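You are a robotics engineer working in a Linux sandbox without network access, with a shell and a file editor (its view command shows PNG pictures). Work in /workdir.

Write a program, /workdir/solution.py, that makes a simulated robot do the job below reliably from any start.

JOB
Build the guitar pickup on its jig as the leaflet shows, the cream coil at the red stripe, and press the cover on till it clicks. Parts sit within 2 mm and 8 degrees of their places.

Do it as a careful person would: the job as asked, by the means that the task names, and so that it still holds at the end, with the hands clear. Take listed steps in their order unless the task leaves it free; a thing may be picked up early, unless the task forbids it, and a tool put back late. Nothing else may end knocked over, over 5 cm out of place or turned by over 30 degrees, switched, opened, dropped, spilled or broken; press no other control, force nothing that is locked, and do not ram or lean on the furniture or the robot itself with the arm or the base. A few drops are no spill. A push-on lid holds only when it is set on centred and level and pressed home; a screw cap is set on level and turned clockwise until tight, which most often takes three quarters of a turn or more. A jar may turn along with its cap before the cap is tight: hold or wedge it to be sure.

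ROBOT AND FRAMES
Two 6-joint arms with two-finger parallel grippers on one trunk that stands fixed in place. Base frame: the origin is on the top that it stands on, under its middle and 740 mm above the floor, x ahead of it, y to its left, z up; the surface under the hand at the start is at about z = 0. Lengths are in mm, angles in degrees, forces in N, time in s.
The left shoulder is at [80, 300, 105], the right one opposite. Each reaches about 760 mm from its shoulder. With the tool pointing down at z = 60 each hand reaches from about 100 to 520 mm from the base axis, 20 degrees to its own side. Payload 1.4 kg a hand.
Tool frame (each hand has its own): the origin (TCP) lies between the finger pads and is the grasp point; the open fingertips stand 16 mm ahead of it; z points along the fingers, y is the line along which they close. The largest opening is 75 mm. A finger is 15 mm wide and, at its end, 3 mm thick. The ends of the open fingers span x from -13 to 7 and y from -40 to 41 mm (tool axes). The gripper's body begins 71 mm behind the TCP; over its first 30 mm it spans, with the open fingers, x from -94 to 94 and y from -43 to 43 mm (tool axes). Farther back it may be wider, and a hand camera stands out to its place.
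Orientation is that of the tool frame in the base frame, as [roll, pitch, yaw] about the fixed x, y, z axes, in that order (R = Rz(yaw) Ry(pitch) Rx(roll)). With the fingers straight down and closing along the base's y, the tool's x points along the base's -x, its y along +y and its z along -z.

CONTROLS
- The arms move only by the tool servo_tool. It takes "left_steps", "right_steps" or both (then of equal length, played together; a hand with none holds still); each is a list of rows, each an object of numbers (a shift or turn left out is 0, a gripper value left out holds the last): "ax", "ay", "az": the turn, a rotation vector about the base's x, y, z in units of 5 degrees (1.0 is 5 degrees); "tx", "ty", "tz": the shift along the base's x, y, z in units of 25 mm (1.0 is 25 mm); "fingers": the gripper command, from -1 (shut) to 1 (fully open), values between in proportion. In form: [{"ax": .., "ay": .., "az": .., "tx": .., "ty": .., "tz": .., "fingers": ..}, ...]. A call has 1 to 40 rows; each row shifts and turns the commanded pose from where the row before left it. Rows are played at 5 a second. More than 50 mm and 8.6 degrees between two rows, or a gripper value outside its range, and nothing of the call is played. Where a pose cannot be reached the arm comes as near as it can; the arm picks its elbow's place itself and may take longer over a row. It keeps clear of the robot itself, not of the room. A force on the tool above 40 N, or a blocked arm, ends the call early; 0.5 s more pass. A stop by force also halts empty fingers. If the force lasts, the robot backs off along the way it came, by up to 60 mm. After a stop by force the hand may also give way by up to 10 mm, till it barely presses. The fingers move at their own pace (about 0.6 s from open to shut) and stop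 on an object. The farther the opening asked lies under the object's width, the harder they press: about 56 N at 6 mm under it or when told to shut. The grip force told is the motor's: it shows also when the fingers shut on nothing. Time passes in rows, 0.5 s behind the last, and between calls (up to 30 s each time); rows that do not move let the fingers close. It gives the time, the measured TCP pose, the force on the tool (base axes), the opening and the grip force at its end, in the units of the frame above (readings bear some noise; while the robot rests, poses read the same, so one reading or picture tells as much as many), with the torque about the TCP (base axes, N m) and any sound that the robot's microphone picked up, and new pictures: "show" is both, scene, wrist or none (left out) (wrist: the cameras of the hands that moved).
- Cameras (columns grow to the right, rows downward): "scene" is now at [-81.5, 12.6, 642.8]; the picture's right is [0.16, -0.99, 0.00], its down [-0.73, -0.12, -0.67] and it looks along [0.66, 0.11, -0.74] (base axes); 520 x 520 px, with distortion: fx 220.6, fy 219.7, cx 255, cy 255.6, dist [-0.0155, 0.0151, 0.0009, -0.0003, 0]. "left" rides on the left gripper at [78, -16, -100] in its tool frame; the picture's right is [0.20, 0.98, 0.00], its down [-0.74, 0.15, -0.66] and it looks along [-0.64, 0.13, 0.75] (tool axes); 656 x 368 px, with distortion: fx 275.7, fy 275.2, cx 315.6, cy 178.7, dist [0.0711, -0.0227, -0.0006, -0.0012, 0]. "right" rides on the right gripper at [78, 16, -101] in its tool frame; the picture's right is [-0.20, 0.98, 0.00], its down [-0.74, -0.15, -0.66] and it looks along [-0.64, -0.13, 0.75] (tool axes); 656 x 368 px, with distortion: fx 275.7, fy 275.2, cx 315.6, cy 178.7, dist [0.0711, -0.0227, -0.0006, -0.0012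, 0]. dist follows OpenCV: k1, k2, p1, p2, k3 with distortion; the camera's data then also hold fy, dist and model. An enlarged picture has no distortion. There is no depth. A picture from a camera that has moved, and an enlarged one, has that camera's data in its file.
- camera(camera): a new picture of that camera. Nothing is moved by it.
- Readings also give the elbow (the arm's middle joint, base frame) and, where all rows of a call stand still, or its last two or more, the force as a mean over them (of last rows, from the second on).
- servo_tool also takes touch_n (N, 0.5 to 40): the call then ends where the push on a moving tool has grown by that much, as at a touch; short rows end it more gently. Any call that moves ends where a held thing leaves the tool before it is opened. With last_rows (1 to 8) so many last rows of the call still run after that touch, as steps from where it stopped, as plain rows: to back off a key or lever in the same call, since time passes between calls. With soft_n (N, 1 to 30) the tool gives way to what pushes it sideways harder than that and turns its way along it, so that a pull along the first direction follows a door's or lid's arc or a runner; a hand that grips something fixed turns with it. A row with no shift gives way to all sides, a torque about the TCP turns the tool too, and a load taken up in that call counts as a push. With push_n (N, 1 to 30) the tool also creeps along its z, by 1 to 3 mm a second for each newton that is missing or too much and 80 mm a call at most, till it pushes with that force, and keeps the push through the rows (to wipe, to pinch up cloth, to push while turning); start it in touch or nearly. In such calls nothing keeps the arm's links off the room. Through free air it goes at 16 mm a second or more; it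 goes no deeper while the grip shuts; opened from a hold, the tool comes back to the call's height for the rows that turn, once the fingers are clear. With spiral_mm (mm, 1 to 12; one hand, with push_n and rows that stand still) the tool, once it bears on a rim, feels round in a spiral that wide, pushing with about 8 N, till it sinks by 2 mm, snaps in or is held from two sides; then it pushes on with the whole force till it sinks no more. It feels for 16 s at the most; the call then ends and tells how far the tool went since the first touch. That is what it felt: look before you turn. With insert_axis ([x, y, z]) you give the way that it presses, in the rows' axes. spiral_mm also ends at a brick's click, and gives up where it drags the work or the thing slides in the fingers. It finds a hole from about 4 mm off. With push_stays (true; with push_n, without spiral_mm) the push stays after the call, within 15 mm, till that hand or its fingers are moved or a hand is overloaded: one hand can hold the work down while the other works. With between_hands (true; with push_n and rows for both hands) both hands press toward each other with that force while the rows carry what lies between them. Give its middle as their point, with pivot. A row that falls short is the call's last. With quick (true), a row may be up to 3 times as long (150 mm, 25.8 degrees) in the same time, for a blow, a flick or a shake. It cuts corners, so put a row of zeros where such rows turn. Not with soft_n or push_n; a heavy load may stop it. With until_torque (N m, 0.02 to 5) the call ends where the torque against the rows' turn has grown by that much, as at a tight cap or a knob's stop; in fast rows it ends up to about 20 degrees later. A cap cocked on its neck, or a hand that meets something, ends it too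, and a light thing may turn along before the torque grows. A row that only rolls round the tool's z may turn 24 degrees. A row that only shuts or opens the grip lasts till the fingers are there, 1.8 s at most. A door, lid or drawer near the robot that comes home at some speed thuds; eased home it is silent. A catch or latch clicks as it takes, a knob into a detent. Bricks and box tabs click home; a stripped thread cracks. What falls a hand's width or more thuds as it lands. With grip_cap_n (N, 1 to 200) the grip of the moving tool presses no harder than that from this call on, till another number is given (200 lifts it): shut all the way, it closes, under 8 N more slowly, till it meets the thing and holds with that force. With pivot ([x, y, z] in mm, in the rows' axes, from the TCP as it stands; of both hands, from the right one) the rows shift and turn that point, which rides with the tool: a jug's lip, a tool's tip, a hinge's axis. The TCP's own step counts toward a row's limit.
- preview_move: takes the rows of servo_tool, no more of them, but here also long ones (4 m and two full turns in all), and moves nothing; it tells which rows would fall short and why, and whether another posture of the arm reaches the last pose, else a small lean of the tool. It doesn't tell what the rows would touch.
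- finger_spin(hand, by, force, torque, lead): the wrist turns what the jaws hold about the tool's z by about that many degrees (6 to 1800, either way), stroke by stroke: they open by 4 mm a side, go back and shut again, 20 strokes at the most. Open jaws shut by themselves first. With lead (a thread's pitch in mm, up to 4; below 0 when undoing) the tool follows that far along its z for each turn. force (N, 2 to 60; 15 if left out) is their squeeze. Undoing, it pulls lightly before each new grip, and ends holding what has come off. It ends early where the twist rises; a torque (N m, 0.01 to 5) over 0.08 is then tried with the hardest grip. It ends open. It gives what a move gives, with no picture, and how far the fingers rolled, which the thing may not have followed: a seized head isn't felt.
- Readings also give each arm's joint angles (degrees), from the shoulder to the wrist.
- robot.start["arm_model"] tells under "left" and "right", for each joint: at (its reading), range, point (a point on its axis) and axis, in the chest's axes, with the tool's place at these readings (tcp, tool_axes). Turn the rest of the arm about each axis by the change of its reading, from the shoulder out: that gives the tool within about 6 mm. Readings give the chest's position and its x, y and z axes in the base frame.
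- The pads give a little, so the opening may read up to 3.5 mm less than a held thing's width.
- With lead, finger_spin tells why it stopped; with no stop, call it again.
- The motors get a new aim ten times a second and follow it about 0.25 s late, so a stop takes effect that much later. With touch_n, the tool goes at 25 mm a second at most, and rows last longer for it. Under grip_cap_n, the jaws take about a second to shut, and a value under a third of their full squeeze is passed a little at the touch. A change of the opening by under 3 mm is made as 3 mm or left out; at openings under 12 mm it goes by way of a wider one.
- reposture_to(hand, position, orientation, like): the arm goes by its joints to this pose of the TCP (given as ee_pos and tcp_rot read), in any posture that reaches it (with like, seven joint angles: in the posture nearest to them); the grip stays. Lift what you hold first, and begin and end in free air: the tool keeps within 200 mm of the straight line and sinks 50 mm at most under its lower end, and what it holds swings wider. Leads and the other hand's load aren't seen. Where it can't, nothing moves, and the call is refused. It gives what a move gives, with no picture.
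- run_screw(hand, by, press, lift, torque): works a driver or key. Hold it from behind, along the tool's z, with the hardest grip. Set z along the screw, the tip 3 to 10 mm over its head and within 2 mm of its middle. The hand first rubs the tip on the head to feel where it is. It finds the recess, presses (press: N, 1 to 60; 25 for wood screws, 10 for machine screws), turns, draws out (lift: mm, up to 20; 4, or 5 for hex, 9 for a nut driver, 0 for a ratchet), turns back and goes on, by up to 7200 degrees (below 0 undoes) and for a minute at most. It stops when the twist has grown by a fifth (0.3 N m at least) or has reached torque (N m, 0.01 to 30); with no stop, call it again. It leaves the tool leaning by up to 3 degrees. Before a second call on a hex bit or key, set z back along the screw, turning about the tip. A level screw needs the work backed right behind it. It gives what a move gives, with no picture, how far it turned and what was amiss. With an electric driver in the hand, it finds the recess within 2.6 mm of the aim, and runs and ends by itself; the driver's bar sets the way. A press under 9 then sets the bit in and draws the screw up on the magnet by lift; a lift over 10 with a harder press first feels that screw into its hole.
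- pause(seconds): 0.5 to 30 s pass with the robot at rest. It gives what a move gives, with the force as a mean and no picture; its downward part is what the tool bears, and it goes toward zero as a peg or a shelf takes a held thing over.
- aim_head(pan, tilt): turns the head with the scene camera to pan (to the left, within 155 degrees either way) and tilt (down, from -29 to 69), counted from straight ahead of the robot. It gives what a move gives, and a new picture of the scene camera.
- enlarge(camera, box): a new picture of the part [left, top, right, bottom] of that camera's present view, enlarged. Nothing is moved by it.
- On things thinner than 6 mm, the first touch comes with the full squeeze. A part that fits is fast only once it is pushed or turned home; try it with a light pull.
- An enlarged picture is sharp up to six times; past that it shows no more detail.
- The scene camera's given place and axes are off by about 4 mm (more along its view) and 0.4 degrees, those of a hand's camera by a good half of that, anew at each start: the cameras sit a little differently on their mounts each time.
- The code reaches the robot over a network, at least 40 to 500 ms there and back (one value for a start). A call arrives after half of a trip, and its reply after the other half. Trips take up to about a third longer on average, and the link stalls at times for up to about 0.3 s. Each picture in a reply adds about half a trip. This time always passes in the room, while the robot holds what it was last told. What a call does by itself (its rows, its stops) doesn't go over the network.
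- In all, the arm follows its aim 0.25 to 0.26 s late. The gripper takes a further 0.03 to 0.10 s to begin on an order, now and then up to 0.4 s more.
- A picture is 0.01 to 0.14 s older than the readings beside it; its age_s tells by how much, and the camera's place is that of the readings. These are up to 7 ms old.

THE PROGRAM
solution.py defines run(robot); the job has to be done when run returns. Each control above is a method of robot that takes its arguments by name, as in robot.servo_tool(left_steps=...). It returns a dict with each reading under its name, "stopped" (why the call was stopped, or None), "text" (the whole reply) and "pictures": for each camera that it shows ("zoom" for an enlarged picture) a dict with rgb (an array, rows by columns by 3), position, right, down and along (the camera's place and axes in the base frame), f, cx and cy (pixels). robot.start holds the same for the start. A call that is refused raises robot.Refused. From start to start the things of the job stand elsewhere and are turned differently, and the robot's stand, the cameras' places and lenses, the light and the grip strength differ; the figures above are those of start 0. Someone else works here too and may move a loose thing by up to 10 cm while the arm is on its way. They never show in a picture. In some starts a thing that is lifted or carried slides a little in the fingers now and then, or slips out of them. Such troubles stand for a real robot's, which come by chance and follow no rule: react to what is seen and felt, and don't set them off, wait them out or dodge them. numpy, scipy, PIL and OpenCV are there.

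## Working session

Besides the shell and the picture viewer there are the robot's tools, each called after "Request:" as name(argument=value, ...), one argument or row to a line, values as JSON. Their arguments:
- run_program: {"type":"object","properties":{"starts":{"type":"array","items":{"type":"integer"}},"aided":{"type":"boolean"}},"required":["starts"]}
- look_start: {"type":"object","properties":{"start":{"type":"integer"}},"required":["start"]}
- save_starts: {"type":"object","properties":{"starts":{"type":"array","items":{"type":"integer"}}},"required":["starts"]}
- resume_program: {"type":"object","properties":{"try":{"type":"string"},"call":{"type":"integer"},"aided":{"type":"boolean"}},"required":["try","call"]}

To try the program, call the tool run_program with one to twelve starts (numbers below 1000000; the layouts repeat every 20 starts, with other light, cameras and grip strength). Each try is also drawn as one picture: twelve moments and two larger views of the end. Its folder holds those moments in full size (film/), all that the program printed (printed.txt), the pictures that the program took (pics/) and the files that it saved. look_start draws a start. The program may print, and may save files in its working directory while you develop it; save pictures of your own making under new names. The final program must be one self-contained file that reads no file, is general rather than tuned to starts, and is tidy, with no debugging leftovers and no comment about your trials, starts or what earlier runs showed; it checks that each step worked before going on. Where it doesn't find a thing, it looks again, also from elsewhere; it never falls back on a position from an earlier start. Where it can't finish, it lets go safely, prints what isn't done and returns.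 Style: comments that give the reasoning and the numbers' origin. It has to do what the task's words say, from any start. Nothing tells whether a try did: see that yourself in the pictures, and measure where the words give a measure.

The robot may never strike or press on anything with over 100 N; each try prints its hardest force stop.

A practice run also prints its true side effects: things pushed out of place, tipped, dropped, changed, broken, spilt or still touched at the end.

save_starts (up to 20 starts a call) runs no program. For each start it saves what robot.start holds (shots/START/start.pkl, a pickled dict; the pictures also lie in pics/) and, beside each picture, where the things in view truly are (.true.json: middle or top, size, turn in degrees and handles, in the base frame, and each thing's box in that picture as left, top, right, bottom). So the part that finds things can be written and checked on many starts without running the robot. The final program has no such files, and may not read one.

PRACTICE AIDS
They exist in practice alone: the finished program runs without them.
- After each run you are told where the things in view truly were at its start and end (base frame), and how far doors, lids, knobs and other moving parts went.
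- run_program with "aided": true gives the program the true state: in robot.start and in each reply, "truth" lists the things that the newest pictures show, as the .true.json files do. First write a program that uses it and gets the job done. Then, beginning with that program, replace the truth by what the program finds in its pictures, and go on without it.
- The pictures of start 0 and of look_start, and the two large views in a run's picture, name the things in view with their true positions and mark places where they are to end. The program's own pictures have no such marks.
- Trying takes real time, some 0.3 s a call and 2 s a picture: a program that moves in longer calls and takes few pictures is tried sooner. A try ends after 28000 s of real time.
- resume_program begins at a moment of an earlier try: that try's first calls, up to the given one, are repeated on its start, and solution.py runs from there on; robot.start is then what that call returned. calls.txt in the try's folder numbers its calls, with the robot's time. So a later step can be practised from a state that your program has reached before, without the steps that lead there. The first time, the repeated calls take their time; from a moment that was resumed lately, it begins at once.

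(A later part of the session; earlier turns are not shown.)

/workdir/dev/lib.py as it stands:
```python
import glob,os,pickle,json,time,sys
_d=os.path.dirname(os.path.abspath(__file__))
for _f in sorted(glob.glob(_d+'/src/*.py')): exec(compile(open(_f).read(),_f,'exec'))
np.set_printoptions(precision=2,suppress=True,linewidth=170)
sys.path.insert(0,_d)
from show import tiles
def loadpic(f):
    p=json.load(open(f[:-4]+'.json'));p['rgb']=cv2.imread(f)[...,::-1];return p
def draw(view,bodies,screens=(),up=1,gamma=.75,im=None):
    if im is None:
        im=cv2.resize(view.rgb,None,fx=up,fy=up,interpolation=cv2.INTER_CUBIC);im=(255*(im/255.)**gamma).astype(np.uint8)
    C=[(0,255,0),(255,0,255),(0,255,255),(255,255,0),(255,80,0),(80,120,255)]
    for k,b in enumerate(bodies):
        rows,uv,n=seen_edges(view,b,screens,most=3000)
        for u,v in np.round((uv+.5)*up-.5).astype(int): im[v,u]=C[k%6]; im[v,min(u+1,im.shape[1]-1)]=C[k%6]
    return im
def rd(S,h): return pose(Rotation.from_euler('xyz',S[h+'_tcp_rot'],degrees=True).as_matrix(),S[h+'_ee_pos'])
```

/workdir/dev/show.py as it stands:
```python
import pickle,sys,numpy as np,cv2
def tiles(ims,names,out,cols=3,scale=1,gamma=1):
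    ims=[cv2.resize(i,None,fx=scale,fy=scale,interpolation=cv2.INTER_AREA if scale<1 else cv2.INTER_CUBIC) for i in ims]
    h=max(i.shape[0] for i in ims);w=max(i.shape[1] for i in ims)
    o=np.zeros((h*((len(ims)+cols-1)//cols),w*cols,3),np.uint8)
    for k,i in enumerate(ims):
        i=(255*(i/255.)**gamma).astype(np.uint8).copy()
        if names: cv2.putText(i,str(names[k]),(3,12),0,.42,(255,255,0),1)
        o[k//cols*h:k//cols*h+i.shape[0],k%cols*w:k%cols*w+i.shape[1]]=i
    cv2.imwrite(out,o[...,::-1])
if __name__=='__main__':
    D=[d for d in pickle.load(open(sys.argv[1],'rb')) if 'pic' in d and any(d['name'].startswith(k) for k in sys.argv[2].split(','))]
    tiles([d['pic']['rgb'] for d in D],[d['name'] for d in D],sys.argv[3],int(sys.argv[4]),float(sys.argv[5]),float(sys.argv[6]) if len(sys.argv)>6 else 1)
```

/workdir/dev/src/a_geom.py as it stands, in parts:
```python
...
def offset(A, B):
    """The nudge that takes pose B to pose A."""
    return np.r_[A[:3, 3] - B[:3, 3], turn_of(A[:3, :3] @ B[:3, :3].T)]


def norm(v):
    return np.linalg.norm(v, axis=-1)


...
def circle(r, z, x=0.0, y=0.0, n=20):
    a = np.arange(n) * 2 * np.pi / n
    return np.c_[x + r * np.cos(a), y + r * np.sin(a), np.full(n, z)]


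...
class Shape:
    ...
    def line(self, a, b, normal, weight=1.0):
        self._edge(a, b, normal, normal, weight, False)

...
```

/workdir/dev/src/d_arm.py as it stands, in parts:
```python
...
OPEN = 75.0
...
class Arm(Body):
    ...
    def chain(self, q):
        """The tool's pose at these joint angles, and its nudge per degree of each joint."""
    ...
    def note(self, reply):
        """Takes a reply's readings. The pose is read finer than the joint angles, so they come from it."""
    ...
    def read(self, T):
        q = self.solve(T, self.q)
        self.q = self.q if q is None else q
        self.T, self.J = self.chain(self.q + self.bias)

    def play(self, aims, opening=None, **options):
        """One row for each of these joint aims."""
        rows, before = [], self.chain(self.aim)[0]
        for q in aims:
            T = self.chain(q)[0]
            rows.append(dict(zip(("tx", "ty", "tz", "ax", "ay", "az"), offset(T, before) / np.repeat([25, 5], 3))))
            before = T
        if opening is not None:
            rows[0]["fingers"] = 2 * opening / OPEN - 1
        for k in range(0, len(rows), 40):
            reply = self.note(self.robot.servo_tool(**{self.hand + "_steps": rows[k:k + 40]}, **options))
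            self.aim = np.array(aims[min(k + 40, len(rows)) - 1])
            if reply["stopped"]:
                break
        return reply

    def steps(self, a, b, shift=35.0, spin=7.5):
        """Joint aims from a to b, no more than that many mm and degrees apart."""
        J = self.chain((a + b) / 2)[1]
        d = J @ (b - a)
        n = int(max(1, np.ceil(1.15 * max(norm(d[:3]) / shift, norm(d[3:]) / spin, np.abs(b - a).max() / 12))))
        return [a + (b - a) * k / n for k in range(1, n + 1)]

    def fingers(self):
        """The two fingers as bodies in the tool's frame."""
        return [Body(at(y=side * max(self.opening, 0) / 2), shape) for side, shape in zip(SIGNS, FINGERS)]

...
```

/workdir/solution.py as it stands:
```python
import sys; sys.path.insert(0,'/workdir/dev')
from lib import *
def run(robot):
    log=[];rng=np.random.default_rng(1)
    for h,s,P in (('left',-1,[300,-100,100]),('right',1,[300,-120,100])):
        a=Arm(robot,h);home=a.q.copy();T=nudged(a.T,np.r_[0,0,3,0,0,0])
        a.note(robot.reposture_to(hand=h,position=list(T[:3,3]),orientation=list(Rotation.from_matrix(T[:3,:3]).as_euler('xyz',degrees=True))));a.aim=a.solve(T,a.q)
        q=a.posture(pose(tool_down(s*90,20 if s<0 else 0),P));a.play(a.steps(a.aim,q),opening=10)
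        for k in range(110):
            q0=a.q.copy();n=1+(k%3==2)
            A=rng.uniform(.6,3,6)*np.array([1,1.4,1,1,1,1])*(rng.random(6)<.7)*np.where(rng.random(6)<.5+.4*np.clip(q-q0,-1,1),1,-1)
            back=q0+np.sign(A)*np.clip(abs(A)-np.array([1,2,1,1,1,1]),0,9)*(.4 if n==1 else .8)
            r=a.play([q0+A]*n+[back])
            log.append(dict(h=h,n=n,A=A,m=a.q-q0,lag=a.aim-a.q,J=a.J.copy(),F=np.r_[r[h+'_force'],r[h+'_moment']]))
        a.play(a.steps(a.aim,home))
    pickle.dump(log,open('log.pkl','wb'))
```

Request:
run_program(
  starts=[6,21],
)

```text
start 6: the program crashed; ended at 59 s after 50 calls; force stops 0; side effects: none; picture: runs/013_start6/film.png
truly, at the start (base frame, mm): pickup baseplate middle [350.0, 125.0, 29.0], turned -90.0 degrees; bar magnet middle [350.0, 40.0, 23.0], turned -90.0 degrees; maple spacer middle [300.0, 40.0, 23.0], turned -90.0 degrees; maple spacer middle [255.0, 40.0, 23.0], turned -90.0 degrees; cream coil bobbin middle [204.0, 115.0, 6.0], turned -72.0 degrees; black coil bobbin middle [297.0, 125.0, 18.0], turned -90.0 degrees; silver pole piece middle [397.0, -365.0, 9.0], turned 5.0 degrees; silver pole piece middle [394.0, -233.0, 9.0], turned -163.0 degrees; silver pole piece middle [378.0, -264.0, 21.0], turned -61.0 degrees; silver pole piece middle [364.0, -220.0, 2.0], turned 0.0 degrees; gold pole piece middle [322.0, -424.0, 9.0], turned 62.0 degrees; gold pole piece middle [345.0, -381.0, 21.0], turned -141.0 degrees; open pickup cover middle [334.0, -314.0, 22.0], turned 76.0 degrees; red mini plug middle [374.0, 282.0, 5.0], turned 90.0 degrees; red mini plug middle [374.0, 318.0, 5.0], turned 90.0 degrees; red mini plug middle [374.0, 248.0, 5.0], turned 90.0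 degrees
truly, at the end (base frame, mm): pickup baseplate middle [350.0, 125.0, 29.0], turned -90.0 degrees; bar magnet middle [350.0, 40.0, 23.0], turned -90.0 degrees; maple spacer middle [300.0, 40.0, 23.0], turned -90.0 degrees; maple spacer middle [255.0, 40.0, 23.0], turned -90.0 degrees; cream coil bobbin middle [204.0, 115.0, 6.0], turned -72.0 degrees; black coil bobbin middle [297.0, 125.0, 18.0], turned -90.0 degrees; silver pole piece middle [397.0, -365.0, 9.0], turned 5.0 degrees; silver pole piece middle [394.0, -233.0, 9.0], turned -163.0 degrees; silver pole piece middle [378.0, -264.0, 21.0], turned -61.0 degrees; silver pole piece middle [364.0, -220.0, 2.0], turned 0.0 degrees; gold pole piece middle [322.0, -424.0, 9.0], turned 62.0 degrees; gold pole piece middle [345.0, -381.0, 21.0], turned -141.0 degrees; open pickup cover middle [334.0, -314.0, 22.0], turned 76.0 degrees; pickup jig middle [300.0, -120.0, 16.0], turned -90.0 degrees; pole piece board middle [305.0, -325.0, 10.0], turned -90.0 degrees; blue mini plug middle [374.0, -452.0, 5.0], turned 90.0 degrees
Traceback (most recent call last):
  File "solution.py", line 13, in run
    r=a.play([q0+A]*n+[back])
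  File "/workdir/dev/src/d_arm.py", line 92, in play
    reply = self.note(self.robot.servo_tool(**{self.hand + "_steps": rows[k:k + 40]}, **options))
                      ~~~~~~~~~~~~~~~~~~~~~^^^^^^^^^^^^^^^^^^^^^^^^^^^^^^^^^^^^^^^^^^^^^^^^^^^^^
Refused: row 1 steps farther than a row can; nothing moved

start 21: the program crashed; ended at 69 s after 50 calls; force stops 0; side effects: none; picture: runs/013_start21/film.png
truly, at the start (base frame, mm): pickup baseplate middle [350.0, 225.0, 29.0], turned -90.0 degrees; bar magnet middle [350.0, 140.0, 23.0], turned -90.0 degrees; maple spacer middle [300.0, 140.0, 23.0], turned -90.0 degrees; maple spacer middle [255.0, 140.0, 23.0], turned -90.0 degrees; cream coil bobbin middle [222.0, 152.0, 18.0], turned 107.0 degrees; black coil bobbin middle [404.0, 96.0, 14.0], turned -169.0 degrees; silver pole piece middle [360.0, -323.0, 9.0], turned -135.0 degrees; silver pole piece middle [401.0, -144.0, 9.0], turned -148.0 degrees; gold pole piece middle [388.0, -294.0, 21.0], turned 80.0 degrees; open pickup cover middle [400.0, -217.0, 20.0], turned 40.0 degrees; red mini plug middle [374.0, 312.0, 5.0], turned 90.0 degrees; red mini plug middle [374.0, 348.0, 5.0], turned 90.0 degrees; red harness lead middle [449.0, 330.0, 2.0]; blue mini plug middle [374.0, -352.0, 5.0], turned 90.0 degrees; red mini plug middle [374.0, 382.0, 5.0], turned 90.0 degrees; blue harness lead middle [449.0, -370.0, 2.0]
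truly, at the end (base frame, mm): pickup baseplate middle [350.0, 225.0, 29.0], turned -90.0 degrees; bar magnet middle [350.0, 140.0, 23.0], turned -90.0 degrees; maple spacer middle [300.0, 140.0, 23.0], turned -90.0 degrees; maple spacer middle [255.0, 140.0, 23.0], turned -90.0 degrees; cream coil bobbin middle [222.0, 152.0, 18.0], turned 107.0 degrees; black coil bobbin middle [404.0, 96.0, 14.0], turned -169.0 degrees; silver pole piece middle [360.0, -323.0, 9.0], turned -135.0 degrees; silver pole piece middle [401.0, -144.0, 9.0], turned -148.0 degrees; gold pole piece middle [388.0, -294.0, 21.0], turned 80.0 degrees; open pickup cover middle [400.0, -217.0, 20.0], turned 40.0 degrees; pickup jig middle [300.0, -20.0, 16.0], turned -90.0 degrees; blue mini plug middle [374.0, -352.0, 5.0], turned 90.0 degrees; blue harness lead middle [449.0, -370.0, 2.0]; blue mini plug middle [374.0, -388.0, 5.0], turned 90.0 degrees; pole piece board middle [305.0, -225.0, 10.0], turned -90.0 degrees; blue mini plug middle [374.0, -422.0, 5.0], turned 90.0 degrees
Traceback (most recent call last):
  File "solution.py", line 13, in run
    r=a.play([q0+A]*n+[back])
  File "/workdir/dev/src/d_arm.py", line 92, in play
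    reply = self.note(self.robot.servo_tool(**{self.hand + "_steps": rows[k:k + 40]}, **options))
                      ~~~~~~~~~~~~~~~~~~~~~^^^^^^^^^^^^^^^^^^^^^^^^^^^^^^^^^^^^^^^^^^^^^^^^^^^^^
Refused: row 1 steps farther than a row can; nothing moved
```

```bash
cd /workdir/dev; python3 - <<'E'
s=open('src/d_arm.py').read()
i=s.index('    def play(');j=s.index('    def fingers(')
s=s[:i]+'''    def play(self, aims, opening=None, **options):
        """One row for each of these joint aims, or more where a row would be too long."""
        rows, ends, todo = [], [self.aim], list(aims)[::-1]
        while todo:
            d = offset(self.chain(todo[-1])[0], self.chain(ends[-1])[0])
            if norm(d[:3]) > 49 or norm(d[3:]) > 8.5:
                todo.append((todo[-1] + ends[-1]) / 2)
            else:
                ends.append(np.array(todo.pop()))
                rows.append(dict(zip(("tx", "ty", "tz", "ax", "ay", "az"), d / np.repeat([25, 5], 3))))
        if opening is not None:
            rows[0]["fingers"] = 2 * opening / OPEN - 1
        for k in range(0, len(rows), 40):
            reply = self.note(self.robot.servo_tool(**{self.hand + "_steps": rows[k:k + 40]}, **options))
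            self.aim = ends[min(k + 40, len(rows))]
            if reply["stopped"]:
                break
        return reply

    def steps(self, a, b, shift=35.0, spin=7.5):
        """Joint aims from a to b, about that many mm and degrees apart at the most."""
        d = self.chain((a + b) / 2)[1] @ (b - a)
        n = int(max(1, np.ceil(max(norm(d[:3]) / shift, norm(d[3:]) / spin, np.abs(b - a).max() / 11))))
        return [a + (b - a) * k / n for k in range(1, n + 1)]

'''+s[j:]
open('src/d_arm.py','w').write(s)
E
sed -i 's/(rng.random(6)<.7)/(rng.random(6)<.5)/; s/range(110)/range(130)/' ../solution.py
```

```text
(no output)
```

Request:
run_program(
  starts=[6,21],
  aided=true,
)

```text
start 6: the program ran to its end; ended at 313 s after 266 calls; force stops 0; side effects: none; picture: runs/014_start6/film.png
truly, at the start (base frame, mm): pickup baseplate middle [350.0, 125.0, 29.0], turned -90.0 degrees; bar magnet middle [350.0, 40.0, 23.0], turned -90.0 degrees; maple spacer middle [300.0, 40.0, 23.0], turned -90.0 degrees; maple spacer middle [255.0, 40.0, 23.0], turned -90.0 degrees; cream coil bobbin middle [204.0, 115.0, 6.0], turned -72.0 degrees; black coil bobbin middle [297.0, 125.0, 18.0], turned -90.0 degrees; silver pole piece middle [397.0, -365.0, 9.0], turned 5.0 degrees; silver pole piece middle [394.0, -233.0, 9.0], turned -163.0 degrees; silver pole piece middle [378.0, -264.0, 21.0], turned -61.0 degrees; silver pole piece middle [364.0, -220.0, 2.0], turned 0.0 degrees; gold pole piece middle [322.0, -424.0, 9.0], turned 62.0 degrees; gold pole piece middle [345.0, -381.0, 21.0], turned -141.0 degrees; open pickup cover middle [334.0, -314.0, 22.0], turned 76.0 degrees; red mini plug middle [374.0, 282.0, 5.0],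 turned 90.0 degrees; red mini plug middle [374.0, 318.0, 5.0], turned 90.0 degrees; red mini plug middle [374.0, 248.0, 5.0], turned 90.0 degrees
truly, at the end (base frame, mm): pickup baseplate middle [350.0, 125.0, 29.0], turned -90.0 degrees; bar magnet middle [350.0, 40.0, 23.0], turned -90.0 degrees; maple spacer middle [300.0, 40.0, 23.0], turned -90.0 degrees; maple spacer middle [255.0, 40.0, 23.0], turned -90.0 degrees; cream coil bobbin middle [204.0, 115.0, 6.0], turned -72.0 degrees; black coil bobbin middle [297.0, 125.0, 18.0], turned -90.0 degrees; silver pole piece middle [397.0, -365.0, 9.0], turned 5.0 degrees; silver pole piece middle [394.0, -233.0, 9.0], turned -163.0 degrees; silver pole piece middle [378.0, -264.0, 21.0], turned -61.0 degrees; silver pole piece middle [364.0, -220.0, 2.0], turned 0.0 degrees; gold pole piece middle [322.0, -424.0, 9.0], turned 62.0 degrees; gold pole piece middle [345.0, -381.0, 21.0], turned -141.0 degrees; open pickup cover middle [334.0, -314.0, 22.0], turned 76.0 degrees; red mini plug middle [374.0, 282.0, 5.0], turned 90.0 degrees; red mini plug middle [374.0, 318.0, 5.0], turned 90.0 degrees; red mini plug middle [374.0, 248.0, 5.0], turned 90.0 degrees

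start 21: the program ran to its end; ended at 367 s after 266 calls; force stops 0; side effects: none; picture: runs/014_start21/film.png
truly, at the start (base frame, mm): pickup baseplate middle [350.0, 225.0, 29.0], turned -90.0 degrees; bar magnet middle [350.0, 140.0, 23.0], turned -90.0 degrees; maple spacer middle [300.0, 140.0, 23.0], turned -90.0 degrees; maple spacer middle [255.0, 140.0, 23.0], turned -90.0 degrees; cream coil bobbin middle [222.0, 152.0, 18.0], turned 107.0 degrees; black coil bobbin middle [404.0, 96.0, 14.0], turned -169.0 degrees; silver pole piece middle [360.0, -323.0, 9.0], turned -135.0 degrees; silver pole piece middle [401.0, -144.0, 9.0], turned -148.0 degrees; gold pole piece middle [388.0, -294.0, 21.0], turned 80.0 degrees; open pickup cover middle [400.0, -217.0, 20.0], turned 40.0 degrees; red mini plug middle [374.0, 312.0, 5.0], turned 90.0 degrees; red mini plug middle [374.0, 348.0, 5.0], turned 90.0 degrees; red harness lead middle [449.0, 330.0, 2.0]; blue mini plug middle [374.0, -352.0, 5.0], turned 90.0 degrees; red mini plug middle [374.0, 382.0, 5.0], turned 90.0 degrees; blue harness lead middle [449.0, -370.0, 2.0]
truly, at the end (base frame, mm): pickup baseplate middle [350.0, 225.0, 29.0], turned -90.0 degrees; bar magnet middle [350.0, 140.0, 23.0], turned -90.0 degrees; maple spacer middle [300.0, 140.0, 23.0], turned -90.0 degrees; maple spacer middle [255.0, 140.0, 23.0], turned -90.0 degrees; cream coil bobbin middle [222.0, 152.0, 18.0], turned 107.0 degrees; black coil bobbin middle [404.0, 96.0, 14.0], turned -169.0 degrees; silver pole piece middle [360.0, -323.0, 9.0], turned -135.0 degrees; silver pole piece middle [401.0, -144.0, 9.0], turned -148.0 degrees; gold pole piece middle [388.0, -294.0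, 21.0], turned 80.0 degrees; open pickup cover middle [400.0, -217.0, 20.0], turned 40.0 degrees; red mini plug middle [374.0, 312.0, 5.0], turned 90.0 degrees; red mini plug middle [374.0, 348.0, 5.0], turned 90.0 degrees; red harness lead middle [449.0, 330.0, 2.0]; blue mini plug middle [374.0, -352.0, 5.0], turned 90.0 degrees; red mini plug middle [374.0, 382.0, 5.0], turned 90.0 degrees; blue harness lead middle [449.0, -370.0, 2.0]
```

```bash
cd /workdir/dev; cat > an2.py <<'E'
from lib import *
W,H=320,230;im=np.full((2*H,6*W,3),255,np.uint8);C={(6,'left'):(255,0,0),(6,'right'):(0,160,0),(21,'left'):(0,0,255),(21,'right'):(200,0,200)}
for st in (6,21):
    L=pickle.load(open(f'/workdir/runs/014_start{st}/log.pkl','rb'))
    for h in ('left','right'):
        D=[d for d in L if d['h']==h]
        tau=np.array([d['J'].T@np.r_[d['F'][:3]/1000,np.radians(d['F'][3:])]*180/np.pi for d in D]);lag=np.array([d['lag'] for d in D])
        print(st,h,[tuple(np.round(np.polyfit(np.radians(lag[:,j]),tau[:,j],1),2).tolist()) for j in range(6)],'idle',np.array([np.mean([d['m'][j] for d in D if d['A'][j]==0]) for j in range(6)]),np.array([np.std([d['m'][j] for d in D if d['A'][j]==0]) for j in range(6)]))
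        for d in D:
            for j in range(6):
                if d['A'][j]: cv2.circle(im,(int(j*W+W/2+d['A'][j]*36),int((d['n']-1)*H+H/2-np.clip(d['m'][j],-2.2,2.2)*50)),2,C[st,h],-1)
for j in range(6):
    for n in range(2):
        for k in range(-4,5): cv2.line(im,(j*W+W//2+k*36,n*H+H//2-4),(j*W+W//2+k*36,n*H+H//2+4),(0,0,0))
        for k in (-1,0,1): cv2.line(im,(j*W+4,n*H+H//2+50*k),(j*W+W-4,n*H+H//2+50*k),(170,170,170))
cv2.imwrite('/workdir/pics/t.png',im[...,::-1])
E
python3 an2.py
```

```text
6 left [(-28.91, -0.11), (-16.24, -0.14), (-6.66, -0.27), (-23.31, -0.2), (-7.37, 0.02), (-5.98, -0.04)] idle [ 0.04  0.02  0.06 -0.02  0.   -0.  ] [0.08 0.08 0.19 0.13 0.05 0.07]
6 right [(-23.75, 0.02), (-9.4, 0.02), (-55.73, -0.08), (-20.03, -0.06), (-1.49, -0.01), (-5.59, -0.01)] idle [-0.02  0.    0.01 -0.   -0.   -0.  ] [0.09 0.07 0.07 0.09 0.04 0.05]
21 left [(-32.46, -0.01), (-9.31, -0.25), (-25.73, -0.56), (-11.13, -0.35), (-2.34, -0.0), (-2.26, -0.03)] idle [-0.01 -0.    0.12 -0.06 -0.   -0.01] [0.06 0.06 0.2  0.13 0.05 0.08]
21 right [(-20.73, 0.01), (-11.71, 0.08), (-55.53, 0.23), (-20.76, 0.11), (-2.5, -0.02), (-4.41, 0.02)] idle [-0.01  0.01 -0.01  0.01 -0.   -0.01] [0.07 0.06 0.07 0.08 0.05 0.05]
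```

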